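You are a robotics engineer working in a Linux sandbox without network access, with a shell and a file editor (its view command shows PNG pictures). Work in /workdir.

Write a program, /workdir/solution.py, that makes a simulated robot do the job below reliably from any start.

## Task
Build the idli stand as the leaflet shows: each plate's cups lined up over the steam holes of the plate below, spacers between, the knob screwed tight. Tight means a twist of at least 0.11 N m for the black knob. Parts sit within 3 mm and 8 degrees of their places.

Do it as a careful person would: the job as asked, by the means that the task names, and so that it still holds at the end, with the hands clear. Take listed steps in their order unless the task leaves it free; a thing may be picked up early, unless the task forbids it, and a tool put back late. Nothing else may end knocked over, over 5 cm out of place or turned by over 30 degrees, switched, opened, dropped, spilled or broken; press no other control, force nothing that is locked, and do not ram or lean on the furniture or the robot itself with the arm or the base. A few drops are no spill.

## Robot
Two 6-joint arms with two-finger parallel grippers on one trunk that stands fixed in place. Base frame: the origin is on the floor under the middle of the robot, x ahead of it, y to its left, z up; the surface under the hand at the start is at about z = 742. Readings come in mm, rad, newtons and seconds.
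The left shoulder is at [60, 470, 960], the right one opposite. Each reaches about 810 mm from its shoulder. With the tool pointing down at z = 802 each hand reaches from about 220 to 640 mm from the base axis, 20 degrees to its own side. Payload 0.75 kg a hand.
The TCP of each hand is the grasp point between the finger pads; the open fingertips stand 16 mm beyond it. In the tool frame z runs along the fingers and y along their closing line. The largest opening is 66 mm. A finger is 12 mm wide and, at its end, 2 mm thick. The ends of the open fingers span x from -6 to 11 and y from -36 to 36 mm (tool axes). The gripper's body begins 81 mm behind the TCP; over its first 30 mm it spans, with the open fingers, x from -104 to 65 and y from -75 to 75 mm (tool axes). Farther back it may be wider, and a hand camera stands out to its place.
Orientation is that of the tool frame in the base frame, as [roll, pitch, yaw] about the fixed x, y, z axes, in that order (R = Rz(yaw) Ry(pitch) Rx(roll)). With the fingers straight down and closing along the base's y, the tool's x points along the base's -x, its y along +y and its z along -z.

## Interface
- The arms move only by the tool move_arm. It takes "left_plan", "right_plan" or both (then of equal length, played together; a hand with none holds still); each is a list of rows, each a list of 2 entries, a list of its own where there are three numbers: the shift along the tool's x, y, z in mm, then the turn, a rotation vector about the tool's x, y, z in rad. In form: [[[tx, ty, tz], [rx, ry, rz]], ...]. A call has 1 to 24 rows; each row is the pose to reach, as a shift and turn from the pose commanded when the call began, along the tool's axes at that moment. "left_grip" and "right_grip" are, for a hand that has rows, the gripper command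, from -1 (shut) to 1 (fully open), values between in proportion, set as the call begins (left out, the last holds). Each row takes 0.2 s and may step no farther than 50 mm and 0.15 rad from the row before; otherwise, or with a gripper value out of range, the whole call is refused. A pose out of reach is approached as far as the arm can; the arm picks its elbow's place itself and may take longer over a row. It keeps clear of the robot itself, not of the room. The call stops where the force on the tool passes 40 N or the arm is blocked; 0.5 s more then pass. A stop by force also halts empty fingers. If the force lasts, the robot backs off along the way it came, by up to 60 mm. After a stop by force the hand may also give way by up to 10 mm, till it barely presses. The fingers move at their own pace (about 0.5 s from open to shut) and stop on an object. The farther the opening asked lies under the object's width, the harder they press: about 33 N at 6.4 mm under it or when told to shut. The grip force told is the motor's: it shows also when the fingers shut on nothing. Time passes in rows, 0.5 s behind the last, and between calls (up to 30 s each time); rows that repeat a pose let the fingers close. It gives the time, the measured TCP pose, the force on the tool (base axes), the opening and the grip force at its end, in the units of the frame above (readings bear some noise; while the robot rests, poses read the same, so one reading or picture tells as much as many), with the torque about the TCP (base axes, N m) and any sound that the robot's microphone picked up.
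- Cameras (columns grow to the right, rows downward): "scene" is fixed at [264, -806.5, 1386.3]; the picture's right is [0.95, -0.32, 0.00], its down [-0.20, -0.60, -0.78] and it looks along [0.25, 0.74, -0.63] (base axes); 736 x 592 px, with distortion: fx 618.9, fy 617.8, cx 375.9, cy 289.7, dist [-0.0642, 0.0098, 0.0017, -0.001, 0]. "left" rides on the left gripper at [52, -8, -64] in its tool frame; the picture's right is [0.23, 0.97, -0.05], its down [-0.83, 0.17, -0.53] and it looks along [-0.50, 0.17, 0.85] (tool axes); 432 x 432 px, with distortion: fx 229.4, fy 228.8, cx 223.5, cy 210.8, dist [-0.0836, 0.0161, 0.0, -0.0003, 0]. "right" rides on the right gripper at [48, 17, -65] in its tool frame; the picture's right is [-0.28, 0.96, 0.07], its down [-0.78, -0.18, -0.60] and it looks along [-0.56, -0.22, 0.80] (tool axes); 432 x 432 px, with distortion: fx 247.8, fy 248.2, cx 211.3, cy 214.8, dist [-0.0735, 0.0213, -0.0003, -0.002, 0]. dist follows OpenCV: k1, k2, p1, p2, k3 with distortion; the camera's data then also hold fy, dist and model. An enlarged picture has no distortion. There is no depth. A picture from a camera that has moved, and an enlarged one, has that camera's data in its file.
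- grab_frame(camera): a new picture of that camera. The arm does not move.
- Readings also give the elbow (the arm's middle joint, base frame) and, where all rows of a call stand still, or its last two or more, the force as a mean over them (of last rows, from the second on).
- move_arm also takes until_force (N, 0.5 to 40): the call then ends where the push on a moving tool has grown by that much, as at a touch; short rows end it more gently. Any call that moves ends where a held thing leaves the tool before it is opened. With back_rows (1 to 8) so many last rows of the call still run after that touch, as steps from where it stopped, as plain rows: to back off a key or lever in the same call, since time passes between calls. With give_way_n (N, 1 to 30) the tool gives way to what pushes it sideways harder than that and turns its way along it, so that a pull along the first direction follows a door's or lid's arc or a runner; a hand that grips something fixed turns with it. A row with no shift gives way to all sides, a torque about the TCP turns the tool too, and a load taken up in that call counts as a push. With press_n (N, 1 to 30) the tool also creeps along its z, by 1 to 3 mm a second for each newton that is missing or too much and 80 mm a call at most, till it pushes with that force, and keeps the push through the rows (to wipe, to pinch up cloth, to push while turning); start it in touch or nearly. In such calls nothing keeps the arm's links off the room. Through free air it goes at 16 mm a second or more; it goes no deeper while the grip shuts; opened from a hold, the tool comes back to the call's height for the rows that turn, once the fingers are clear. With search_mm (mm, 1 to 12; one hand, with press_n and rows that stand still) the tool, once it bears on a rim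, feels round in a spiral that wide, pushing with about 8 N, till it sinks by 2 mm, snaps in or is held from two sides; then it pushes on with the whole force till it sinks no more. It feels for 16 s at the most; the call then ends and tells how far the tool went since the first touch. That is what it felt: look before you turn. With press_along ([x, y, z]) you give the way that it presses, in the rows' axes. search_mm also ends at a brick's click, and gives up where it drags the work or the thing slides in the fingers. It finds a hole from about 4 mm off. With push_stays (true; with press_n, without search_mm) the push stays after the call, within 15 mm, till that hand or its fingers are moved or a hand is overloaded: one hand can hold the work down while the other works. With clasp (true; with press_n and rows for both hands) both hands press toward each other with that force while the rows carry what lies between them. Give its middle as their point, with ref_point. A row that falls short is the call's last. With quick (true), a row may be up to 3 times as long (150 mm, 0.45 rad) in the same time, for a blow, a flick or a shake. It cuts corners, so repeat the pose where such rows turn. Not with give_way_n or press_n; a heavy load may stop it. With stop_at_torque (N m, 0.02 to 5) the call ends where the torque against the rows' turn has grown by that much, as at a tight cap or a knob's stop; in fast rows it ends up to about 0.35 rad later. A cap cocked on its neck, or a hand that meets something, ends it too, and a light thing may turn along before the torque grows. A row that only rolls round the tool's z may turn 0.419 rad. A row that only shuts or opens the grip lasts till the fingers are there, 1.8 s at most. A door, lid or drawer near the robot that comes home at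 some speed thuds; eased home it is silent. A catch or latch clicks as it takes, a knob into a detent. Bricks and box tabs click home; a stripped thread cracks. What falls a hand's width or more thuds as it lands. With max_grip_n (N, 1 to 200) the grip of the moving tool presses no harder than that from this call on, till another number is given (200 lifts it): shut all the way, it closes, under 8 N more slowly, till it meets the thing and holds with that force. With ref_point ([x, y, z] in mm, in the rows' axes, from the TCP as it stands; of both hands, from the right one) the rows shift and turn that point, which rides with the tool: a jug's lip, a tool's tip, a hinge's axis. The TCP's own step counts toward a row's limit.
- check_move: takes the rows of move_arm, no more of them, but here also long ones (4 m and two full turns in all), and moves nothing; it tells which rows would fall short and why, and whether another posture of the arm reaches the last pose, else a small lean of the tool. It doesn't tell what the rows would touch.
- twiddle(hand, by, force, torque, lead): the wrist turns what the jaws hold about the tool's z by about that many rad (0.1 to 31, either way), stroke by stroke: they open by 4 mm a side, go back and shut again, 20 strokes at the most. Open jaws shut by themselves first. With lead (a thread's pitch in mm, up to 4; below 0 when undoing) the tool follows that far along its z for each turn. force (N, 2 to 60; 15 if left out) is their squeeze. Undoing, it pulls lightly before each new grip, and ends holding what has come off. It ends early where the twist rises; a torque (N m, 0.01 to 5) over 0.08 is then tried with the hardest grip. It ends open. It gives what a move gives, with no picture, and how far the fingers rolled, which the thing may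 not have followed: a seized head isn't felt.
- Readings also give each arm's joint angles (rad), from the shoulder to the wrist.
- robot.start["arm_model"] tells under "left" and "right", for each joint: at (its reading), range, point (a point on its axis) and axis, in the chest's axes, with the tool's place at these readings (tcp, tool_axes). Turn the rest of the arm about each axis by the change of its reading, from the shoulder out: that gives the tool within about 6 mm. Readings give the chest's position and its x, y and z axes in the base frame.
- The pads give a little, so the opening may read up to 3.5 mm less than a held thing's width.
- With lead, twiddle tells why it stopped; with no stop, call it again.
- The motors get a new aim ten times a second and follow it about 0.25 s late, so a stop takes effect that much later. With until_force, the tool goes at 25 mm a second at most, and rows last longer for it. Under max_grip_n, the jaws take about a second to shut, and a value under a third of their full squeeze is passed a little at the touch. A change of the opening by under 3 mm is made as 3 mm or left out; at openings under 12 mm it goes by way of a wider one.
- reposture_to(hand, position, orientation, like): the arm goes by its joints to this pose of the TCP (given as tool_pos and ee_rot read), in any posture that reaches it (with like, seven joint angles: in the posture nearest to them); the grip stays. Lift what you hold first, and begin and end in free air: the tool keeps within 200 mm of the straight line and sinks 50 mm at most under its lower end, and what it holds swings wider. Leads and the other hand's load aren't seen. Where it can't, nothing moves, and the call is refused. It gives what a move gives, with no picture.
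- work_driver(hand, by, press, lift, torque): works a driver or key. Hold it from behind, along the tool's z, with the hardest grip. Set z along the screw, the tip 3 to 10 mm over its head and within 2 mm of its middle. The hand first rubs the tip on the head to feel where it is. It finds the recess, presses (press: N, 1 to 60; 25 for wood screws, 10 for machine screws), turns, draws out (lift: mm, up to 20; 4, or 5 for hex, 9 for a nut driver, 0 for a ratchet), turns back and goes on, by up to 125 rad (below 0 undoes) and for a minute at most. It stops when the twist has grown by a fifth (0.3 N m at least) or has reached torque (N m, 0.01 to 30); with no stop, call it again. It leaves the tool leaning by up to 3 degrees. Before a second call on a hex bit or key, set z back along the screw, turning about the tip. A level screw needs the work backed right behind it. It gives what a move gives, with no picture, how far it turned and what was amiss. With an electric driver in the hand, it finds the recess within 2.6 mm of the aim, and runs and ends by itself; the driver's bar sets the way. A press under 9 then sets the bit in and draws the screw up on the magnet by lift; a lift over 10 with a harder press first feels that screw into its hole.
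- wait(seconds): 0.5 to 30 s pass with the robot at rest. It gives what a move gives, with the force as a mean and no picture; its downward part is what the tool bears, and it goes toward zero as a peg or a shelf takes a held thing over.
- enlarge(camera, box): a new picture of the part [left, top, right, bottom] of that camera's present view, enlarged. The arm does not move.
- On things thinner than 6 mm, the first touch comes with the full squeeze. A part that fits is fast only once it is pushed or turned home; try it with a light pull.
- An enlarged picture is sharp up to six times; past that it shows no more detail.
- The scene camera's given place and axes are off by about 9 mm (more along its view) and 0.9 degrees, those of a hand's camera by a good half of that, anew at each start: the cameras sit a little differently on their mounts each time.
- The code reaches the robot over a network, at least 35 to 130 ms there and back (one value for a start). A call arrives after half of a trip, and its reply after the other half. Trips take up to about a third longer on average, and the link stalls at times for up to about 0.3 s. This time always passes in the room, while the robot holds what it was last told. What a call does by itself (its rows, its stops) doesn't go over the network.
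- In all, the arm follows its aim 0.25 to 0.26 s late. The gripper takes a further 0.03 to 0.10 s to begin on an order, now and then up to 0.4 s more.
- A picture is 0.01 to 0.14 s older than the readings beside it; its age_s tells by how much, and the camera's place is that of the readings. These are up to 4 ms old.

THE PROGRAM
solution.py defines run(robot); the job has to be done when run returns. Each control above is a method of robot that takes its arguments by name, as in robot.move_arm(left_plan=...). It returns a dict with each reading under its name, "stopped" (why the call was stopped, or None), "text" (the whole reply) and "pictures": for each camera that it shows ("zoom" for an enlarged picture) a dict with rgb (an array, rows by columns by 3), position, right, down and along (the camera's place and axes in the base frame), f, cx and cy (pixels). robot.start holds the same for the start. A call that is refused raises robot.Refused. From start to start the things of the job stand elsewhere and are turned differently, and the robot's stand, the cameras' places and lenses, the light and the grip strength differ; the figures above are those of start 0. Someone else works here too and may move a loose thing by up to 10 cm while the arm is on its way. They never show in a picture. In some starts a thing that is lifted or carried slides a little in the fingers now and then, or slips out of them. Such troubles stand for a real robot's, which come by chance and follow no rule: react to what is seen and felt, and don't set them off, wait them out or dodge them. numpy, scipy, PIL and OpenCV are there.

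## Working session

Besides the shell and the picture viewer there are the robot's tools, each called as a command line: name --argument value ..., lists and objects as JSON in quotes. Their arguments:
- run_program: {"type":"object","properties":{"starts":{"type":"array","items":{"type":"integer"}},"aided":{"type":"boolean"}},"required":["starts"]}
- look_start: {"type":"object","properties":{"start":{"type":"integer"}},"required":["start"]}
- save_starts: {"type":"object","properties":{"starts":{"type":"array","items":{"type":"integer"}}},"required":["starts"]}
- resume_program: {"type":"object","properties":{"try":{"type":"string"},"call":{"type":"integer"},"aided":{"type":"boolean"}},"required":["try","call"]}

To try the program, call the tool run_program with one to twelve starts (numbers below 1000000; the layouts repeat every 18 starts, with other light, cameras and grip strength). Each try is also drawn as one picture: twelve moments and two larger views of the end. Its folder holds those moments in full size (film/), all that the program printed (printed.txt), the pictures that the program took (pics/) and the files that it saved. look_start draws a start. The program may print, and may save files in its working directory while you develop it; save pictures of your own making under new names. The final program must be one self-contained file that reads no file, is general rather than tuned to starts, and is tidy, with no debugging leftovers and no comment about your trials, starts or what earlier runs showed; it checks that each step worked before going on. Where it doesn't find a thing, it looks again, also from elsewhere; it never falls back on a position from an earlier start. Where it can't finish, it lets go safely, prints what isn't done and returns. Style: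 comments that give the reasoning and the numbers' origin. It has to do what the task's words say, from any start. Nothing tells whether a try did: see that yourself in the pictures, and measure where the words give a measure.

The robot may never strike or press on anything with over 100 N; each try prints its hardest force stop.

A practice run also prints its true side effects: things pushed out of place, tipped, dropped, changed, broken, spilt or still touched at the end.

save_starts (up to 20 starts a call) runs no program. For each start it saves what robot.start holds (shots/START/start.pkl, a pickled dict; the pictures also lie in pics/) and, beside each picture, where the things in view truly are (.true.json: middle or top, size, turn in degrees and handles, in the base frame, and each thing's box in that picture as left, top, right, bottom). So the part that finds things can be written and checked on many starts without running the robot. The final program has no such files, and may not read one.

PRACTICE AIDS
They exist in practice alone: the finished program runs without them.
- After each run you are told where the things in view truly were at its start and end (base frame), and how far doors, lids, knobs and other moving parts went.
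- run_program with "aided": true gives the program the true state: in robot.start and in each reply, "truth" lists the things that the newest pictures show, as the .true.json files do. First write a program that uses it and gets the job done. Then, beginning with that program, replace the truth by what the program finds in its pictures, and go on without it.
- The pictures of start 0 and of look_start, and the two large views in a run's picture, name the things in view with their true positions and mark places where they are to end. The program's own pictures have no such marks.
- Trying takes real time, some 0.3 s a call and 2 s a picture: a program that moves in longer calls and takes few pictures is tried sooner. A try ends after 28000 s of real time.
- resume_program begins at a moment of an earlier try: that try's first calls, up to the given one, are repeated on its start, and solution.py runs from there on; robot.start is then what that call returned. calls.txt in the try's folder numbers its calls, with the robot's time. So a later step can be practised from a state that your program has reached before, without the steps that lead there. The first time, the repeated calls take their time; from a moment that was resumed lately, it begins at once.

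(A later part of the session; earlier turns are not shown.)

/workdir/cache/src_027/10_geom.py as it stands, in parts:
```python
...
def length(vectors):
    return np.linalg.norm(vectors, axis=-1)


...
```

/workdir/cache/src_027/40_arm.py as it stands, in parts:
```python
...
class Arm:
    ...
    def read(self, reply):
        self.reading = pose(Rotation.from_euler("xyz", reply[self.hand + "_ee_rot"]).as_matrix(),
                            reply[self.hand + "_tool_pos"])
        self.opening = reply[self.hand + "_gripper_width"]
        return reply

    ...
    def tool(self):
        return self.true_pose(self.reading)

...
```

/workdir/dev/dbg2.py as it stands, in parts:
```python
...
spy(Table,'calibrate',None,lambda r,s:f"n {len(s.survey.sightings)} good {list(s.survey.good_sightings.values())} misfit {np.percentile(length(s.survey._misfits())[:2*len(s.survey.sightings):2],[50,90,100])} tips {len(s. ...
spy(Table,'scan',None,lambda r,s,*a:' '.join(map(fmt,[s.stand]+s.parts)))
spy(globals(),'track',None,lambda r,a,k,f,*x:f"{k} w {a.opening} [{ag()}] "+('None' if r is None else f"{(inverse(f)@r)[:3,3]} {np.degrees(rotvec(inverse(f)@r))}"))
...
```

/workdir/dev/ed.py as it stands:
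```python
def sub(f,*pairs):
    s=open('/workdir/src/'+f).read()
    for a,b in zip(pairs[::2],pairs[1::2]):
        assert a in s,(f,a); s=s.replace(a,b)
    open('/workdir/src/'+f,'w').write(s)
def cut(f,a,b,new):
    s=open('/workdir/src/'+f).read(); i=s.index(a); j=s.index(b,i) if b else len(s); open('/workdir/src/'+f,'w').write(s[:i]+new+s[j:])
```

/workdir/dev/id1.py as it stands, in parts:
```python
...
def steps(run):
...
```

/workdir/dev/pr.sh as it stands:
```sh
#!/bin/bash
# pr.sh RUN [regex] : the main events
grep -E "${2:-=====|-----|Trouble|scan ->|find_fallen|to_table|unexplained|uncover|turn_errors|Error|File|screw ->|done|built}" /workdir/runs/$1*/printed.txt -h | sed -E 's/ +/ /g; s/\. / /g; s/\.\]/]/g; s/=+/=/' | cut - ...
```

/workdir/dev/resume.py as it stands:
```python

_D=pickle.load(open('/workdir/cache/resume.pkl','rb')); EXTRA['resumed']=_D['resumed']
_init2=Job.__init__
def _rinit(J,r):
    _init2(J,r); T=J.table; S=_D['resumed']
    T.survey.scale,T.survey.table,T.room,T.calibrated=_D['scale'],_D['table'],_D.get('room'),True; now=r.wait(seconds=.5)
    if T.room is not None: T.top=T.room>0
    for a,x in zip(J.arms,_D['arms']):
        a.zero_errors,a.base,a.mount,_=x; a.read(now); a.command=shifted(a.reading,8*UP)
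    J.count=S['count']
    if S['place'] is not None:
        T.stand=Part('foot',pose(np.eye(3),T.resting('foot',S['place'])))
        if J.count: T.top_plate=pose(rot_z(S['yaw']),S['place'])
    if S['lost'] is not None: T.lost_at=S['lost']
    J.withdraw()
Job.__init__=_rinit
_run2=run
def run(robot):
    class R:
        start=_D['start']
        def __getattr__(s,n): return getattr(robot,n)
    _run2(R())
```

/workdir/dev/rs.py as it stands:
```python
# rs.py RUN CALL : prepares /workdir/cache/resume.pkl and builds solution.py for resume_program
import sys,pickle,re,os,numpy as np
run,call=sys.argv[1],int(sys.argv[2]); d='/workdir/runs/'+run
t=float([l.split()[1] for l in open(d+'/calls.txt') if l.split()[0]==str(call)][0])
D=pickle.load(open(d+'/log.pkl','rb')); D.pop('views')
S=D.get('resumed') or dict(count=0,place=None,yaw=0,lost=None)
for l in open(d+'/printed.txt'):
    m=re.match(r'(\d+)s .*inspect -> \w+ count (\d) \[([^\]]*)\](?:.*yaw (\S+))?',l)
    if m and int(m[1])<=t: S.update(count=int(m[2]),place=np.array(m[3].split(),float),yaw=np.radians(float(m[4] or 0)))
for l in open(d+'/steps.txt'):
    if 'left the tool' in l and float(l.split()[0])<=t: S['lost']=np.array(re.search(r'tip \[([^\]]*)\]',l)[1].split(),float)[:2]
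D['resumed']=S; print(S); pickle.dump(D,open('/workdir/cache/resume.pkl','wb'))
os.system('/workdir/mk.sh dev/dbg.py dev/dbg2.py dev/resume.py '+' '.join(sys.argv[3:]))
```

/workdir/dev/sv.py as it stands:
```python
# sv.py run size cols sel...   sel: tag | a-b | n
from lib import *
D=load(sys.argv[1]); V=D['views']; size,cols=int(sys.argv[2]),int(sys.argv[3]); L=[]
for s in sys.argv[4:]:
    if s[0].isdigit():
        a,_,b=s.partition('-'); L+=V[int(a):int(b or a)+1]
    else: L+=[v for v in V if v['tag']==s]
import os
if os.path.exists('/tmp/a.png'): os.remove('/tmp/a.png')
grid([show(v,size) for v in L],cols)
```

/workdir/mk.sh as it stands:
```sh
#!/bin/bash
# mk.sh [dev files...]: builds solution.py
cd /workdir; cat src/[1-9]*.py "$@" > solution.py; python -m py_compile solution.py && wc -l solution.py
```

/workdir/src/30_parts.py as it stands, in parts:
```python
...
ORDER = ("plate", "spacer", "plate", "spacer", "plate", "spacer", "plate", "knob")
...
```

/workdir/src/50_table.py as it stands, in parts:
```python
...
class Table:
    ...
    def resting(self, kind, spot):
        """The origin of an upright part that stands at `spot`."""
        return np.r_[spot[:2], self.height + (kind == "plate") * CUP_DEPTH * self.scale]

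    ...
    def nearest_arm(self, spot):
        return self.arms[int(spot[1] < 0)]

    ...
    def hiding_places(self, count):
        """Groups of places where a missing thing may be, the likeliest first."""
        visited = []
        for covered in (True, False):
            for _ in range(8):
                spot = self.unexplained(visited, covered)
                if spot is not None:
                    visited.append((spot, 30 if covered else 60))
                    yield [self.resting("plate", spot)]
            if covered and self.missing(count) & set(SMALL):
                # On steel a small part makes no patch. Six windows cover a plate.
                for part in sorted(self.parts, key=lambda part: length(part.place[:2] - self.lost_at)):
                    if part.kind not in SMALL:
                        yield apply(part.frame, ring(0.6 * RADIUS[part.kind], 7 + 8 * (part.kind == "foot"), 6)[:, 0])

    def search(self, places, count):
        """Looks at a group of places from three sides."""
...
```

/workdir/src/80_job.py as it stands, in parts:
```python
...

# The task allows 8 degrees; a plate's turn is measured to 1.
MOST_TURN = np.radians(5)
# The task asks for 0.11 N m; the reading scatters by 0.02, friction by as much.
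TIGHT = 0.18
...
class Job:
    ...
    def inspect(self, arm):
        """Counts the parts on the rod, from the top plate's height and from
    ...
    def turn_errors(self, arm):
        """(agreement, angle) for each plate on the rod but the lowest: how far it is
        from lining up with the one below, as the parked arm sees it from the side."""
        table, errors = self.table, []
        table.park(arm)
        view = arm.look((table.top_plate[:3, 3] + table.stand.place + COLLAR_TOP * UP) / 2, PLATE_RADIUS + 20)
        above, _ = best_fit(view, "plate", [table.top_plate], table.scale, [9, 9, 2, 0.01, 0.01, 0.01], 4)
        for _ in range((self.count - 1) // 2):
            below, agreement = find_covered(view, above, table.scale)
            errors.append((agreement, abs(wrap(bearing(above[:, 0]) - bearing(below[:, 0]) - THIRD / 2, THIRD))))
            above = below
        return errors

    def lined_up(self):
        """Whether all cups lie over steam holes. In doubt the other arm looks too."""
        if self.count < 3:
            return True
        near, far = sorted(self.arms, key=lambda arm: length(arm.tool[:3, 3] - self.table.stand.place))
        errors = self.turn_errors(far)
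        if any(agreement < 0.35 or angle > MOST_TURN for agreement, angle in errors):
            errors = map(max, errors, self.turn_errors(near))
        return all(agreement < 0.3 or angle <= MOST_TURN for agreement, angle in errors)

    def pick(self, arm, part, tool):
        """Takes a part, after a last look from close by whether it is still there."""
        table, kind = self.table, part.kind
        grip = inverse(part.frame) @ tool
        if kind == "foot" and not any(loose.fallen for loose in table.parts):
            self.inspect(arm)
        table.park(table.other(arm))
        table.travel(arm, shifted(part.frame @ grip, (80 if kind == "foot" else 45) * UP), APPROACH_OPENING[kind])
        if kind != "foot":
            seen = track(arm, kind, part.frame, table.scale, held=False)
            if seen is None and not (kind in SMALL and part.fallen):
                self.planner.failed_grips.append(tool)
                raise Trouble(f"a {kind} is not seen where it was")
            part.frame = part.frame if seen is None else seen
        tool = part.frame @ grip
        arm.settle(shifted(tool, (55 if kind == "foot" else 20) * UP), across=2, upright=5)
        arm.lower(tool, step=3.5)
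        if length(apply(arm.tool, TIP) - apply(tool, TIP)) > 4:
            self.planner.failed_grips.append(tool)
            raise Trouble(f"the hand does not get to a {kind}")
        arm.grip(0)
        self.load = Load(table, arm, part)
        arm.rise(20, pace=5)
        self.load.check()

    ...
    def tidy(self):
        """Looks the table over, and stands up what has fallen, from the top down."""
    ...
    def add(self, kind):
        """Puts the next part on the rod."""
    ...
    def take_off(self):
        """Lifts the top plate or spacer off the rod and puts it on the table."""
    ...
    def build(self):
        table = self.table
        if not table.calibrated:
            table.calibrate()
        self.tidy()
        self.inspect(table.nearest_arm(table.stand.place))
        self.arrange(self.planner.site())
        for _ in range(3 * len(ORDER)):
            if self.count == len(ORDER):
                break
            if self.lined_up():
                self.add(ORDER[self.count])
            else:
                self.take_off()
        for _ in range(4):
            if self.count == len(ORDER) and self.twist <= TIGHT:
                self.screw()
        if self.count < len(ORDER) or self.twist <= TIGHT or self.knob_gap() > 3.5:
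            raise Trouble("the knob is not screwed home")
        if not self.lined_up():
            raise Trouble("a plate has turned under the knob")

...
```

```bash
cd /workdir/dev; ./pr.sh 028 | awk '/find_fallen/{printf "%s/%s ",$5,$6; next} /unexplained/{printf "u%s%s%s ",$5,$6,$7; next} {print}' | cut -c1-400
```

```text
uNone uNone uNone uNone uNone uNone uNone uNone u[63878] 603s v43 scan -> foot[392 -75 737] plate[315 -43 775]! knob[240 -89 737] spacer[ 242 -160 737] plate[ 326 -400 747]
603s v43 move = plate[315 -43 775]!(([ 460 -260], [ 510 -230], [ 510 -280], [ 560 -250]))
603s v43 to_table -> holds 218 best 0.56 spots 5 right tilt 0.30 turn -1.44 slack 0.32 -> [ 460 -260 747] lean 0.00 tilt 0.30 turn 0.04 slack 0.26
uNone uNone uNone uNone uNone uNone uNone uNone u[63676] 699s v90 scan -> foot[392 -76 737] knob[240 -88 737] spacer[ 242 -159 737] plate[ 326 -400 747] plate[ 461 -259 747]
702s v93 turn_errors -> left 0.69/4.8
702s v93 add = plate
756s v107 turn_errors -> left 0.69/1.4 0.71/5.0
756s v107 add = spacer
810s v120 turn_errors -> left 0.70/1.6 0.67/5.2
814s v121 turn_errors -> right 0.62/1.7 0.72/5.6
814s v121 take_off = 
814s v121 to_table -> holds 297 best 0.65 spots 5 right tilt 0.01 turn 0.00 slack 0.41 -> [ 270 -200 737] lean 0.00 tilt 0.00 turn -0.12 slack 0.42
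865s v126 turn_errors -> left 0.71/1.2 0.72/4.8
865s v126 add = spacer
918s v139 turn_errors -> left 0.75/1.3 0.71/5.0
918s v139 add = plate
970s v153 turn_errors -> left 0.76/0.2 0.71/1.4 0.73/5.2
974s v154 turn_errors -> right 0.63/0.3 0.60/1.1 0.77/5.4
974s v154 take_off = 
974s v154 to_table -> holds 292 best 0.04 spots 5 right tilt 0.00 turn 0.00 slack 0.42 -> [ 340 -260 747] lean 0.00 tilt 0.00 turn -0.12 slack 0.45
1018s v159 turn_errors -> left 0.70/1.6 0.74/5.2
1021s v160 turn_errors -> right 0.67/1.8 0.80/5.5
1021s v160 take_off = 
1021s v160 to_table -> holds 297 best 0.65 spots 5 right tilt 0.01 turn 0.00 slack 0.41 -> [ 470 -230 737] lean 0.00 tilt 0.00 turn -0.01 slack 0.38
1071s v165 turn_errors -> left 0.68/1.6 0.74/5.2
1075s v166 turn_errors -> right 0.61/1.8 0.75/5.6
1075s v166 take_off = 
1075s v166 to_table -> holds 303 best 0.04 spots 5 right tilt 0.10 turn -0.00 slack 0.46 -> [ 580 -310 747] lean 0.00 tilt 0.10 turn -0.04 slack 0.26
1125s v171 turn_errors -> left 0.74/4.8
1125s v171 add = plate
1183s v185 turn_errors -> left 0.70/0.3 0.71/4.9
1183s v185 add = spacer
1208s v193 -----
Trouble: the right arm did not finish a move (stopped in row 2 (right hand): the held thing left the tool; the commanded pose is now the measured one).
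u[404-156] 1266s v236 scan -> foot[393 -74 737] knob[240 -88 737] spacer[ 472 -226 737] plate[ 579 -303 747]
1270s v239 turn_errors -> left 0.67/0.1 0.70/4.9
1270s v239 add = spacer
1321s v252 turn_errors -> left 0.72/0.3 0.70/5.0
1325s v253 turn_errors -> right 0.63/0.0 0.71/5.1
1325s v253 take_off = 
1325s v253 to_table -> holds 298 best 0.64 spots 5 right tilt 0.00 turn 0.00 slack 0.40 -> [ 270 -200 737] lean 0.00 tilt 0.00 turn -0.12 slack 0.42
1371s v258 turn_errors -> left 0.71/0.3 0.68/5.0
1375s v259 turn_errors -> right 0.68/0.6 0.77/5.6
1375s v259 take_off = 
1375s v259 to_table -> holds 301 best 0.04 spots 5 right tilt 0.00 turn 0.00 slack 0.39 -> [ 380 -270 747] lean 0.00 tilt 0.00 turn -0.03 slack 0.51
1425s v264 turn_errors -> left 0.70/4.8
1425s v264 add = plate
1480s v278 turn_errors -> left 0.69/0.2 0.70/5.1
1484s v279 turn_errors -> right 0.56/0.3 0.73/5.8
1484s v279 take_off = 
1484s v279 to_table -> holds 301 best 0.04 spots 5 right tilt 0.00 turn -0.00 slack 0.39 -> [ 380 -270 747] lean 0.00 tilt 0.00 turn -0.03 slack 0.51
1530s v284 turn_errors -> left 0.71/4.9
1530s v284 add = plate
1585s v298 turn_errors -> left 0.73/0.1 0.70/5.1
1589s v299 turn_errors -> right 0.62/0.1 0.81/5.5
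1589s v299 take_off = 
1589s v299 to_table -> holds 299 best 0.04 spots 5 right tilt 0.02 turn 0.00 slack 0.38 -> [ 380 -270 747] lean 0.00 tilt 0.00 turn -0.03 slack 0.51
1639s v304 turn_errors -> left 0.72/4.5
1639s v304 add = plate
1691s v318 turn_errors -> left 0.70/1.0 0.72/5.1
1695s v319 turn_errors -> right 0.67/1.0 0.75/5.5
1695s v319 take_off = 
1695s v319 to_table -> holds 300 best 0.04 spots 5 right tilt 0.01 turn 0.00 slack 0.40 -> [ 380 -270 747] lean 0.00 tilt 0.00 turn -0.03 slack 0.51
1744s v324 turn_errors -> left 0.74/4.9
1744s v324 add = plate
1798s v338 turn_errors -> left 0.75/0.8 0.72/5.2
1802s v339 turn_errors -> right 0.60/1.0 0.76/5.3
1802s v339 take_off = 
1802s v339 to_table -> holds 301 best 0.04 spots 5 right tilt 0.00 turn 0.00 slack 0.39 -> [ 380 -270 747] lean 0.00 tilt 0.00 turn -0.03 slack 0.51
1850s v344 turn_errors -> left 0.74/5.0
1854s v345 turn_errors -> right 0.79/5.4
1854s v345 take_off = 
1854s v345 to_table -> holds 303 best 0.64 spots 5 right tilt 0.10 turn 0.00 slack 0.29 -> [250 30 737] lean 0.00 tilt 0.10 turn -1.46 slack 0.20
1918s v350 turn_errors -> left 0.74/5.0
1918s v350 add = spacer
1977s v363 turn_errors -> left 0.73/5.0
1977s v363 add = plate
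2033s v377 turn_errors -> left 0.70/0.4 0.73/5.4
2036s v378 turn_errors -> right 0.64/0.4 0.78/5.5
2036s v378 take_off = 
2036s v378 to_table -> holds 299 best 0.04 spots 5 right tilt 0.00 turn 0.00 slack 0.39 -> [ 310 -250 747] lean 0.00 tilt 0.00 turn 0.06 slack 0.42
2085s v383 turn_errors -> left 0.70/4.9
2085s v383 add = plate
2142s v397 turn_errors -> left 0.77/0.4 0.70/5.0
2146s v398 turn_errors -> right 0.67/0.2 0.76/5.6
2146s v398 take_off = 
2146s v398 to_table -> holds 300 best 0.04 spots 5 right tilt 0.00 turn 0.00 slack 0.39 -> [ 290 -240 747] lean 0.00 tilt 0.00 turn -0.00 slack 0.40
2192s v403 turn_errors -> left 0.69/5.1
2196s v404 turn_errors -> right 0.78/5.4
2196s v404 take_off = 
2196s v404 to_table -> holds 302 best 0.64 spots 5 right tilt 0.00 turn 0.00 slack 0.37 -> [ 420 -250 737] lean 0.00 tilt 0.00 turn -0.02 slack 0.51
2249s v409 turn_errors -> left 0.68/5.0
2253s v410 turn_errors -> right 0.78/5.5
2253s v410 take_off = 
2253s v410 to_table -> holds 308 best 0.04 spots 5 right tilt 0.01 turn 0.00 slack 0.34 -> [ 400 -400 747] lean 0.00 tilt 0.00 turn 0.06 slack 0.45
2310s v414 add = plate
2370s v428 turn_errors -> left 0.71/0.4
2370s v428 add = spacer
2429s v441 turn_errors -> left 0.69/0.4
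2429s v441 add = plate
2485s v455 turn_errors -> left 0.69/0.2 0.70/0.7
2485s v455 add = spacer
2538s v468 turn_errors -> left 0.65/0.3 0.70/0.2
2538s v468 add = plate
2595s v481 -----
Trouble: the knob is not screwed home.
u[404-158] 2647s v520 scan -> foot[393 -75 737] knob[241 -88 737]
2650s v523 turn_errors -> left 0.75/0.6 0.68/0.2 0.75/0.0
2650s v523 add = knob
2701s v535 screw = 
2928s v537 screw -> twist 0.228 gap 0.4
2928s v538 turn_errors -> left 0.70/1.5 0.61/1.0 0.68/0.9
The stand is built and its knob is tight.
```

```bash
cd /workdir/dev; python - <<'E'
from ed import *
sub('80_job.py','''# The task allows 8 degrees; a plate's turn is measured to 1.
MOST_TURN = np.radians(5)
''','''# The task allows a plate 8 degrees, which are measured to 1. The top plate is held
# to less than those below it, so that one that has passed does not fail later.
MOST_TURN = np.radians([4.5, 6.5, 6.5])
''','''        for _ in range(3 * len(ORDER)):
            if self.count == len(ORDER):
                break
            if self.lined_up():
                self.add(ORDER[self.count])
            else:
                self.take_off()
''','''        for _ in range(2 * len(ORDER)):
            if self.count < len(ORDER):
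                for _ in range(self.count - self.lined_up()):
                    self.take_off()
                self.add(ORDER[self.count])
''','''        if not self.lined_up():
            raise''','''        if self.lined_up() < self.count:
            raise''','''for each plate on the rod but the lowest: how far it is
        from lining up with the one below, as the parked arm sees it from the side."""''','''for the plates on the rod, from the top: how far each is
        from lining up with the one below, as the parked arm sees it from the side."""''')
cut('80_job.py','    def lined_up','    def pick(','''    def lined_up(self):
        """How many parts lie below the first plate whose cups miss the steam holes.
        In doubt the other arm looks too, and the clearer sight counts."""
        if self.count < 3:
            return self.count
        near, far = sorted(self.arms, key=lambda arm: length(arm.tool[:3, 3] - self.table.stand.place))
        errors = self.turn_errors(far)
        if any(agreement < 0.35 or angle > most for (agreement, angle), most in zip(errors, MOST_TURN)):
            errors = list(map(max, errors, self.turn_errors(near)))
        return min((2 * (len(errors) - depth) for depth, (agreement, angle) in enumerate(errors)
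                    if agreement > 0.3 and angle > MOST_TURN[depth]), default=self.count)

''')
sub('50_table.py','''                if spot is not None:
                    visited.append((spot, 30 if covered else 60))
                    yield [self.resting("plate", spot)]
''','''                if spot is None:
                    break
                visited.append((spot, 30 if covered else 60))
                yield [self.resting("plate", spot)]
''')
E
cat > pr.sh <<'E'
#!/bin/bash
# pr.sh RUN : the main events
grep -E "=====|-----|Trouble|scan ->|find_fallen|to_table|unexplained|uncover|turn_errors|Error|File|screw ->|done|built" /workdir/runs/$1*/printed.txt -h | sed -E 's/ +/ /g; s/\[ /[/g; s/\. / /g; s/\.\]/]/g; s/=+/=/; s/did not finish a move \(stopped in row [0-9]+ \((left|right) hand\)//; s/; the commanded.*//; s/ slack [-0-9.]+//g' | awk '/find_fallen/{if($6>0.4)printf "[%s %s %s %s %s lean %s] ",$5,$6,$7,$8,$9,$11; else printf "%s ",$6; next} /unexplained/{printf "u%s,%s ",$5,$6; next} /turn_errors/{if($0~/\/([3-9]|[0-9][0-9])\./)printf "{%s %s %s} ",$6,$7,$8; next} / add =/{printf "+%s ",$5; next} /-----/{printf "\n%s %s ",$1,$2; next} / move =/{sub(/\(\(.*/,""); printf "%s ",$0; next} /screw =/{next} {print}' | cut -c1-${2:-260} | head -${3:-24}
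E
python rs.py 025_start0 344
```

```text
2100 solution.py
{'count': 1, 'place': array([404.81, -45.72, 766.38]), 'yaw': np.float64(-3.0106929596902186), 'lost': array([356.4,  75.3])}
```

resume_program --try "025_start0" --call 344 --aided true

```text
start 0: the program ran to its end; ended at 1286 s after 757 calls; force stops 0; side effects: none; picture: runs/029_start0/film.png
truly, at the start (base frame, mm): idli stand foot middle [493.0, -49.0, 808.0], turned -9.0 degrees; idli plate middle [507.0, 101.0, 752.0], turned -77.0 degrees; steel spacer middle [344.0, 114.0, 750.0], turned 44.0 degrees; idli plate middle [509.0, -240.0, 752.0], turned -27.0 degrees; steel spacer middle [372.0, 131.0, 750.0], turned 6.0 degrees; idli plate middle [439.0, 274.0, 752.0], turned -4.0 degrees; steel spacer middle [266.0, -149.0, 750.0], turned -101.0 degrees; idli plate middle [328.0, -366.0, 752.0], turned -75.0 degrees; black knob middle [295.0, -5.0, 755.0], turned -92.0 degrees; leaflet middle [761.0, -154.0, 876.0], turned -82.0 degrees
truly, at the end (base frame, mm): idli stand foot middle [401.0, -43.0, 808.0], turned -10.0 degrees; idli plate middle [401.0, -43.0, 766.0], turned -82.0 degrees; steel spacer middle [400.0, -42.0, 839.0], turned 14.0 degrees; idli plate middle [400.0, -43.0, 793.0], turned -22.0 degrees; steel spacer middle [400.0, -43.0, 811.0], turned -13.0 degrees; idli plate middle [400.0, -42.0, 821.0], turned -83.0 degrees; idli plate middle [400.0, -43.0, 849.0], turned -24.0 degrees; black knob middle [401.0, -43.0, 872.0], turned -31.0 degrees
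```

```bash
cd /workdir/dev; ./pr.sh 029
```

```text
u[344,114] [spacer 0.63 [337 123 751] lean 1.54] uNone, u[210,76] 454s v53 scan -> foot[406 -47 742] plate[441 271 753] spacer[374 129 742] knob[329 -191 742] spacer[266 -151 742] plate[326 -368 753] plate[508 -242 753] spacer[337 123 751]!
454s v53 move = spacer[337 123 751]! 454s v53 to_table -> holds 13 best 0.49 spots 5 left tilt 0.40 turn 0.18 -> [310 150 760] lean 2.79 tilt 0.85 turn -1.15
uNone, u[212,92] 558s v95 scan -> foot[405 -46 742] plate[442 271 753] spacer[374 129 742] spacer[308 147 742] knob[329 -191 742] spacer[266 -151 742] plate[326 -369 753] plate[508 -243 753]
+spacer +plate +spacer +plate 
773s v144 Trouble: the left arm : the held thing left the tool
u[450,22] 834s v177 scan -> foot[401 -47 742] plate[429 210 753] spacer[308 147 742] knob[328 -191 742] plate[327 -369 753]
+plate +spacer +plate +knob 1281s v235 screw -> twist 0.186 gap 0.5
The stand is built and its knob is tight.
```

```bash
cd /workdir/dev; cp -r ../src ../cache/src_029; cat > only_tidy.py <<'E'

def _tidy_only(J):
    J.tidy(); J.inspect(J.table.nearest_arm(J.table.stand.place)); J.lined_up()
Job.build=_tidy_only
ATTEMPTS=5
E
python rs.py 026_start7 229 dev/only_tidy.py
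```

```text
2105 solution.py
{'count': 0, 'place': None, 'yaw': 0, 'lost': None}
```

resume_program --try "026_start7" --call 229 --aided true

```text
start 7: the program ran to its end; ended at 559 s after 369 calls; force stops 0; side effects: none; picture: runs/030_start7/film.png
truly, at the start (base frame, mm): idli stand foot middle [519.0, -69.0, 805.0], turned -81.0 degrees; idli plate middle [548.0, 111.0, 749.0], turned -120.0 degrees; steel spacer middle [335.0, -6.0, 747.0], turned -98.0 degrees; idli plate middle [517.0, -274.0, 749.0], turned -41.0 degrees; steel spacer middle [398.0, -66.0, 747.0], turned -51.0 degrees; idli plate middle [389.0, 193.0, 749.0], turned -9.0 degrees; steel spacer middle [331.0, -126.0, 747.0], turned -139.0 degrees; idli plate middle [414.0, -442.0, 749.0], turned -95.0 degrees; black knob middle [362.0, -206.0, 752.0], turned -132.0 degrees; leaflet middle [795.0, -235.0, 866.0], turned -108.0 degrees
truly, at the end (base frame, mm): idli stand foot middle [331.0, 13.0, 805.0], turned -61.0 degrees; idli plate middle [509.0, 41.0, 749.0], turned -164.0 degrees; steel spacer middle [337.0, -111.0, 747.0], turned -123.0 degrees; idli plate middle [518.0, -274.0, 749.0], turned -40.0 degrees; steel spacer middle [254.0, -310.0, 747.0], turned -177.0 degrees; idli plate middle [389.0, 193.0, 749.0], turned -9.0 degrees; steel spacer middle [395.0, -270.0, 747.0], turned 14.0 degrees; idli plate middle [414.0, -442.0, 749.0], turned -95.0 degrees; black knob middle [367.0, -470.0, 763.0], turned -15.0 degrees
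```

```bash
cd /workdir/dev; ls ../runs | tail -2; ./pr.sh $(ls ../runs | tail -1) 330 30
```

```text
029_start0
030_start7
u[394,-272] 309s v50 scan -> foot[518 -71 739] plate[550 14 750]! plate[387 191 750] plate[411 -444 750] spacer[252 -311 739] plate[517 -276 750] spacer[336 -113 739]
309s v50 move = plate[550 14 750]! 309s v50 to_table -> holds 0 best 0.00 spots 5 None
309s v50 uncover [549.79 14.07 749.58]
309s v50 move = foot[518 -71 739] 309s v50 to_table -> holds 77 best 0.05 spots 1 right tilt 0.30 turn 0.00 -> [330 10 739] lean 0.00 tilt 0.30 turn -0.01

351s v52 Trouble: no arm can move the plate from where it is.
u[394,-272] 405s v101 scan -> foot[331 11 739] plate[507 39 750]! plate[388 191 750] plate[412 -445 750] spacer[253 -312 739] plate[516 -276 750] spacer[336 -113 739]
405s v101 move = plate[507 39 750]! 405s v101 to_table -> holds 0 best 0.00 spots 5 None
405s v101 uncover [507.36 39.18 749.8 ]

405s v101 Trouble: no arm can move the plate from where it is.
u[394,-272] 456s v150 scan -> foot[330 11 739] plate[507 39 749]! plate[387 191 750] plate[411 -445 750] spacer[253 -312 739] plate[517 -276 750] spacer[336 -114 739]
456s v150 move = plate[507 39 749]! 456s v150 to_table -> holds 0 best 0.00 spots 5 None
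456s v150 uncover [507.18 39.2 749.33]

456s v150 Trouble: no arm can move the plate from where it is.
u[394,-274] 507s v198 scan -> foot[330 11 739] plate[508 39 750]! plate[388 191 750] plate[412 -444 750] spacer[252 -312 739] plate[516 -277 750] spacer[335 -114 739]
507s v198 move = plate[508 39 750]! 507s v198 to_table -> holds 0 best 0.00 spots 5 None
507s v198 uncover [507.52 38.85 749.62]

507s v198 Trouble: no arm can move the plate from where it is.
u[394,-272] 557s v244 scan -> foot[330 10 739] plate[508 39 750]! plate[388 191 750] plate[412 -444 750] spacer[253 -312 739] plate[517 -276 750] spacer[335 -113 739]
557s v244 move = plate[508 39 750]! 557s v244 to_table -> holds 0 best 0.00 spots 5 None
557s v244 uncover [507.64 38.7 749.85]

557s v244 Trouble: no arm can move the plate from where it is.
Not done: still to go on the rod: plate, spacer, plate, spacer, plate, spacer, plate, knob; the knob is not tight.
```

```bash
cd /workdir/dev; grep "note plate \[50" ../runs/030_start7/printed.txt | head -3; python - <<'E'
import re,os
n=[re.search(r'v(\d+)',l)[1] for l in open('/workdir/runs/030_start7/printed.txt') if 'note plate [50' in l][0]
os.system(f'python sv.py 030_start7 432 2 {int(n)-1}-{n}')
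E
```

```text
369s v67 note plate [507.4  39.2 749.8] lean 3.14
419s v115 note plate [507.2  39.2 749.3] lean 3.14
470s v162 note plate [507.5  38.8 749.6] lean 3.14
```

View /tmp/a.png

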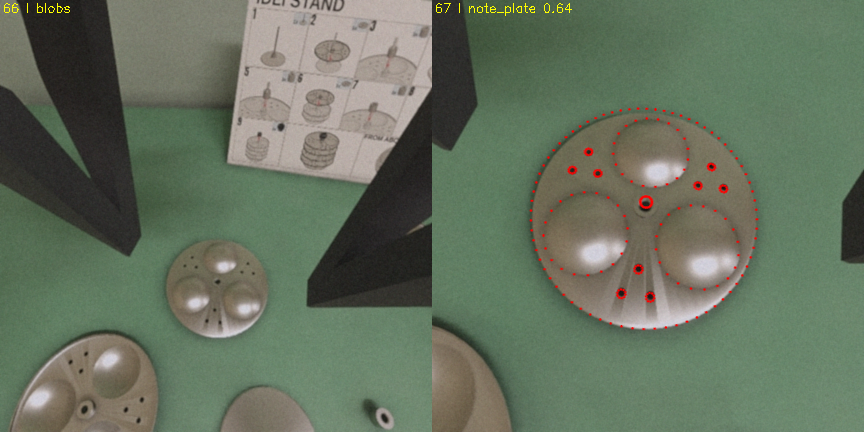

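```bash
cd /workdir/dev; sed -i 's/^ATTEMPTS=5/ATTEMPTS=3/' only_tidy.py; python - <<'E'
s=open('/workdir/dev/dbg2.py').read()
s=s.replace("""' '.join(map(fmt,[s.stand]+s.parts)))""","""' '.join(map(fmt,[s.stand]+[p for p in s.parts if p.fallen]))+' '+''.join(sorted(p.kind[0] for p in s.parts if not p.fallen)))""")
open('/workdir/dev/dbg2.py','w').write(s)
E
python rs.py 026_start9 205 dev/only_tidy.py
```

```text
2105 solution.py
{'count': 0, 'place': None, 'yaw': 0, 'lost': None}
```

resume_program --try "026_start9" --call 205 --aided true

```text
start 9: the program ran to its end; ended at 408 s after 179 calls; force stops 0; side effects: none; picture: runs/031_start9/film.png
truly, at the start (base frame, mm): idli stand foot middle [481.0, -43.0, 803.0], turned -109.0 degrees; idli plate middle [548.0, 136.0, 745.0], turned -69.0 degrees; steel spacer middle [315.0, 46.0, 743.0], turned -135.0 degrees; idli plate middle [542.0, -238.0, 745.0], turned -54.0 degrees; steel spacer middle [337.0, -93.0, 743.0], turned -156.0 degrees; idli plate middle [379.0, 219.0, 745.0], turned 6.0 degrees; steel spacer middle [320.0, -175.0, 743.0], turned -70.0 degrees; idli plate middle [399.0, -334.0, 745.0], turned -79.0 degrees; black knob middle [394.0, -127.0, 748.0], turned 140.0 degrees
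truly, at the end (base frame, mm): idli stand foot middle [481.0, -44.0, 803.0], turned -109.0 degrees; idli plate middle [494.0, -37.0, 758.0], turned -95.0 degrees; steel spacer middle [304.0, -35.0, 743.0], turned -134.0 degrees; idli plate middle [542.0, -238.0, 745.0], turned -54.0 degrees; steel spacer middle [337.0, -159.0, 743.0], turned 162.0 degrees; idli plate middle [379.0, 219.0, 745.0], turned 6.0 degrees; steel spacer middle [519.0, -351.0, 743.0], turned -48.0 degrees; idli plate middle [399.0, -334.0, 745.0], turned -79.0 degrees; black knob middle [429.0, -106.0, 749.0], turned 52.0 degrees
```

```bash
cd /workdir/dev; ./pr.sh $(ls ../runs | tail -1) 330 30
```

```text
u[432,-108] 
298s v42 Trouble: the stand is not to be seen.
u[432,-108] 
352s v85 Trouble: the stand is not to be seen.
u[432,-108] 
406s v127 Trouble: the stand is not to be seen.
Not done: still to go on the rod: plate, spacer, plate, spacer, plate, spacer, plate, knob; the knob is not tight.
```

```bash
cd /workdir/dev; python - <<'E'
s=open('rs.py').read()
s=s.replace("""for l in open(d+'/steps.txt')""","""    m=re.search(r'scan -> foot\\[([^\\]]*)\\]',l)
    if m and S['place'] is None: S['place']=np.array(m[1].split(),float)
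for l in open(d+'/steps.txt')""")
open('rs.py','w').write(s)
E
python rs.py 026_start9 205 dev/only_tidy.py
```

```text
2105 solution.py
{'count': 0, 'place': array([482., -46., 736.]), 'yaw': 0, 'lost': None}
```

resume_program --try "026_start9" --call 205 --aided true

```text
start 9: the program ran to its end; ended at 805 s after 499 calls; force stops 0; side effects: none; picture: runs/032_start9/film.png
truly, at the start (base frame, mm): idli stand foot middle [481.0, -43.0, 803.0], turned -109.0 degrees; idli plate middle [548.0, 136.0, 745.0], turned -69.0 degrees; steel spacer middle [315.0, 46.0, 743.0], turned -135.0 degrees; idli plate middle [542.0, -238.0, 745.0], turned -54.0 degrees; steel spacer middle [337.0, -93.0, 743.0], turned -156.0 degrees; idli plate middle [379.0, 219.0, 745.0], turned 6.0 degrees; steel spacer middle [320.0, -175.0, 743.0], turned -70.0 degrees; idli plate middle [399.0, -334.0, 745.0], turned -79.0 degrees; black knob middle [394.0, -127.0, 748.0], turned 140.0 degrees
truly, at the end (base frame, mm): idli stand foot middle [329.0, -6.0, 803.0], turned -94.0 degrees; idli plate middle [569.0, 261.0, 745.0], turned 35.0 degrees; steel spacer middle [278.0, -178.0, 743.0], turned -138.0 degrees; idli plate middle [542.0, -238.0, 745.0], turned -54.0 degrees; steel spacer middle [337.0, -159.0, 743.0], turned 162.0 degrees; idli plate middle [379.0, 219.0, 745.0], turned 6.0 degrees; steel spacer middle [439.0, -460.0, 743.0], turned 170.0 degrees; idli plate middle [399.0, -334.0, 745.0], turned -79.0 degrees; black knob middle [311.0, -238.0, 748.0], turned -73.0 degrees
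```

```bash
cd /workdir/dev; ./pr.sh $(ls ../runs | tail -1) 330 30; python rs.py 026_start5 304 dev/only_tidy.py
```

```text
u[432,-108] 298s v42 scan -> foot[482 -46 736] plate[496 -40 760]! pppss
298s v42 move = plate[496 -40 760]! 298s v42 to_table -> holds 0 best 0.00 spots 5 None
298s v42 uncover [496.12 -40.08 760.02]
298s v42 move = spacer[306 -37 736] 298s v42 to_table -> holds 452 best 0.00 spots 5 right tilt 0.00 turn 0.00 -> [280 -180 736] lean 0.00 tilt 0.00 turn 0.12
327s v45 move = foot[482 -46 736] 327s v45 to_table -> holds 103 best 0.05 spots 1 right tilt 0.30 turn 0.00 -> [330 -10 736] lean 0.00 tilt 0.30 turn 0.01

380s v48 Trouble: the stand cannot be made out where it was.
u[432,-108] 439s v89 scan -> foot[342 0 736] plate[343 0 758]! pppss
439s v89 move = plate[343 0 758]! 439s v89 to_table -> holds 81 best 0.35 spots 5 left tilt 0.53 turn -1.23 -> [570 260 747] lean 0.00 tilt 0.30 turn 0.13
u[432,-108] [knob 0.65 [420 -100 750] lean 1.57] u[518,-354] 545s v149 scan -> foot[330 -8 736] knob[420 -100 750]! ppppss
545s v149 move = knob[420 -100 750]! 545s v149 to_table -> holds 25 best 0.21 spots 5 right tilt 0.60 turn 1.70 -> [310 -240 738] lean 0.20 tilt 0.77 turn 0.04
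u[518,-354] [spacer 0.70 [514 -359 745] lean 1.57] uNone, u[224,-50] 691s v204 scan -> foot[331 -9 736] spacer[514 -359 745]! kppppss
691s v204 move = spacer[514 -359 745]! 691s v204 to_table -> holds 22 best 0.02 spots 5 right tilt 0.30 turn 0.48 -> [440 -460 739] lean 0.35 tilt 0.92 turn -2.13
uNone, u[224,-50] 797s v244 scan -> foot[331 -9 736] kppppsss
The stand is built and its knob is tight.
2105 solution.py
{'count': 0, 'place': array([524., -17., 738.]), 'yaw': 0, 'lost': None}
```

resume_program --try "026_start5" --call 304 --aided true

```text
start 5: the program ran to its end; ended at 440 s after 85 calls; force stops 0; side effects: none; picture: runs/033_start5/film.png
truly, at the start (base frame, mm): idli stand foot middle [474.0, 27.0, 802.0], turned -94.0 degrees; idli plate middle [548.0, 200.0, 747.0], turned -74.0 degrees; steel spacer middle [259.0, 151.0, 744.0], turned -46.0 degrees; idli plate middle [539.0, -175.0, 747.0], turned -33.0 degrees; steel spacer middle [392.0, 84.0, 744.0], turned -50.0 degrees; idli plate middle [363.0, 382.0, 747.0], turned -5.0 degrees; steel spacer middle [310.0, -133.0, 744.0], turned -50.0 degrees; idli plate middle [330.0, -271.0, 747.0], turned -83.0 degrees; black knob middle [331.0, 60.0, 750.0], turned 127.0 degrees
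truly, at the end (base frame, mm): idli stand foot middle [474.0, 23.0, 802.0], turned -93.0 degrees; idli plate middle [550.0, 209.0, 747.0], turned -65.0 degrees; steel spacer middle [259.0, 151.0, 744.0], turned -46.0 degrees; idli plate middle [539.0, -175.0, 747.0], turned -33.0 degrees; steel spacer middle [392.0, 84.0, 744.0], turned -50.0 degrees; idli plate middle [363.0, 382.0, 747.0], turned -5.0 degrees; steel spacer middle [310.0, -133.0, 744.0], turned -50.0 degrees; idli plate middle [330.0, -271.0, 747.0], turned -83.0 degrees; black knob middle [291.0, 129.0, 750.0], turned 125.0 degrees
```

```bash
cd /workdir/dev; ./pr.sh $(ls ../runs | tail -1) 330 30
```

```text
u[256,154] [spacer 0.67 [254 155 738] lean 0.04] uNone, u[212,-20] 425s v58 scan -> foot[469 30 738] kppppsss
The stand is built and its knob is tight.
```

```bash
cd /workdir/dev; python rs.py 026_start13 170 dev/only_tidy.py
```

```text
2105 solution.py
{'count': 0, 'place': array([503., -95., 740.]), 'yaw': 0, 'lost': None}
```

resume_program --try "026_start13" --call 170 --aided true

```text
start 13: the program ran to its end; ended at 1311 s after 680 calls; force stops 0; side effects: none; picture: runs/034_start13/film.png
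truly, at the start (base frame, mm): idli stand foot middle [511.0, -93.0, 805.0], turned -97.0 degrees; idli plate middle [566.0, 124.0, 749.0], turned -77.0 degrees; steel spacer middle [477.0, -7.0, 747.0], turned -76.0 degrees; idli plate middle [509.0, -305.0, 749.0], turned -59.0 degrees; steel spacer middle [443.0, 17.0, 747.0], turned -176.0 degrees; idli plate middle [369.0, 189.0, 749.0], turned -7.0 degrees; steel spacer middle [370.0, -261.0, 747.0], turned -58.0 degrees; idli plate middle [378.0, -397.0, 749.0], turned -79.0 degrees; black knob middle [323.0, -115.0, 752.0], turned 161.0 degrees
truly, at the end (base frame, mm): idli stand foot middle [511.0, -93.0, 805.0], turned -97.0 degrees; idli plate middle [566.0, 124.0, 749.0], turned -77.0 degrees; steel spacer middle [327.0, 60.0, 747.0], turned -79.0 degrees; idli plate middle [509.0, -305.0, 749.0], turned -59.0 degrees; steel spacer middle [384.0, 32.0, 747.0], turned -178.0 degrees; idli plate middle [369.0, 189.0, 749.0], turned -7.0 degrees; steel spacer middle [488.0, -452.0, 747.0], turned -129.0 degrees; idli plate middle [376.0, -398.0, 749.0], turned -75.0 degrees
```

```bash
cd /workdir/dev; ./pr.sh $(ls ../runs | tail -1) 330 30; python rs.py 025_start12 633 dev/only_tidy.py
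```

```text
uNone, 0.28 0.20 0.24 0.18 0.23 0.15 0.34 0.18 0.34 0.20 0.30 0.17 0.18 0.19 [spacer 0.42 [557 84 748] lean 0.99] 0.18 0.31 0.21 0.33 0.19 [spacer 0.67 [566 164 751] lean 0.01] 315s v91 scan -> foot[504 -94 740] spacer[566 164 751]! pppps
315s v91 move = spacer[566 164 751]! 315s v91 to_table -> holds 143 best 0.05 spots 5 left tilt 0.30 turn -0.00 -> [320 60 740] lean 0.00 tilt 0.30 turn -0.04
uNone, 0.36 0.19 0.27 0.18 0.25 0.19 0.33 0.21 0.34 0.20 0.27 0.16 0.25 0.18 0.37 0.22 0.19 0.20 0.39 0.17 0.30 0.21 0.27 0.21 0.29 0.20 0.21 0.21 0.22 0.19 0.33 0.24 0.27 0.22 0.34 0.20 0.30 0.16 [spacer 0.43 [510 -347 749] lean 1.07] 0.19 0.30 0.23 0.27 0.24 0.34 0.20 0.34 0.23 0.32 0.20 0.31 0.23 0.33 0.20 [spacer 0.64 [363 -
624s v259 move = spacer[363 -435 749]! 624s v259 to_table -> holds 14 best 0.01 spots 5 right tilt 0.60 turn 0.22 -> [480 -460 758] lean 2.79 tilt 0.64 turn -1.09
uNone, 0.17 0.20 0.16 0.19 0.21 0.18 0.19 0.17 0.23 0.20 0.20 0.18 0.20 0.23 0.21 0.20 0.20 0.22 0.16 0.18 0.23 0.24 0.18 0.22 0.18 0.21 0.26 0.27 0.18 0.24 u[224,24] 0.18 u[220,104] 0.15 u[218,-88] 0.17 u[222,184] 0.15 u[212,-160] 0.16 u[224,272] 0.15 u[684,-138] 0.21 u[680,-216] 0.19 1274s v490 scan -> foot[505 -92 740] ppppss
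The stand is built and its knob is tight.
2105 solution.py
{'count': 4, 'place': array([309.38, -40.92, 798.33]), 'yaw': np.float64(1.5812683023068625), 'lost': array([331.5,  -4. ])}
```

resume_program --try "025_start12" --call 633 --aided true

```text
start 12: the program ran to its end; ended at 871 s after 180 calls; force stops 0; side effects: none; picture: runs/035_start12/film.png
truly, at the start (base frame, mm): idli stand foot middle [504.0, 70.0, 813.0], turned -51.0 degrees; idli plate middle [541.0, 289.0, 758.0], turned -84.0 degrees; steel spacer middle [298.0, 125.0, 755.0], turned -99.0 degrees; idli plate middle [525.0, -128.0, 758.0], turned -31.0 degrees; steel spacer middle [376.0, 262.0, 755.0], turned -83.0 degrees; idli plate middle [320.0, 387.0, 758.0], turned -29.0 degrees; steel spacer middle [331.0, 77.0, 755.0], turned 158.0 degrees; idli plate middle [379.0, -277.0, 758.0], turned -84.0 degrees; black knob middle [315.0, 10.0, 761.0], turned -21.0 degrees
truly, at the end (base frame, mm): idli stand foot middle [305.0, -41.0, 813.0], turned -65.0 degrees; idli plate middle [474.0, -137.0, 758.0], turned -148.0 degrees; steel spacer middle [305.0, -41.0, 816.0], turned -114.0 degrees; idli plate middle [305.0, -41.0, 771.0], turned 0.0 degrees; steel spacer middle [376.0, 262.0, 755.0], turned -83.0 degrees; idli plate middle [320.0, 387.0, 758.0], turned -29.0 degrees; steel spacer middle [305.0, -41.0, 789.0], turned -159.0 degrees; idli plate middle [305.0, -41.0, 799.0], turned -58.0 degrees; black knob middle [386.0, 121.0, 761.0], turned -38.0 degrees
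```

```bash
cd /workdir/dev; ./pr.sh $(ls ../runs | tail -1) 330 30
```

```text
uNone, u[220,-2] 754s v45 scan -> foot[308 -42 748] plate[354 25 787]! kps
754s v45 move = plate[354 25 787]! 754s v45 to_table -> holds 104 best 1.07 spots 5 right tilt 0.06 turn -0.16 -> [480 -130 758] lean 0.00 tilt 0.60 turn -0.69
uNone, u[370,10] 862s v98 scan -> foot[308 -42 748] kpps
The stand is built and its knob is tight.
```

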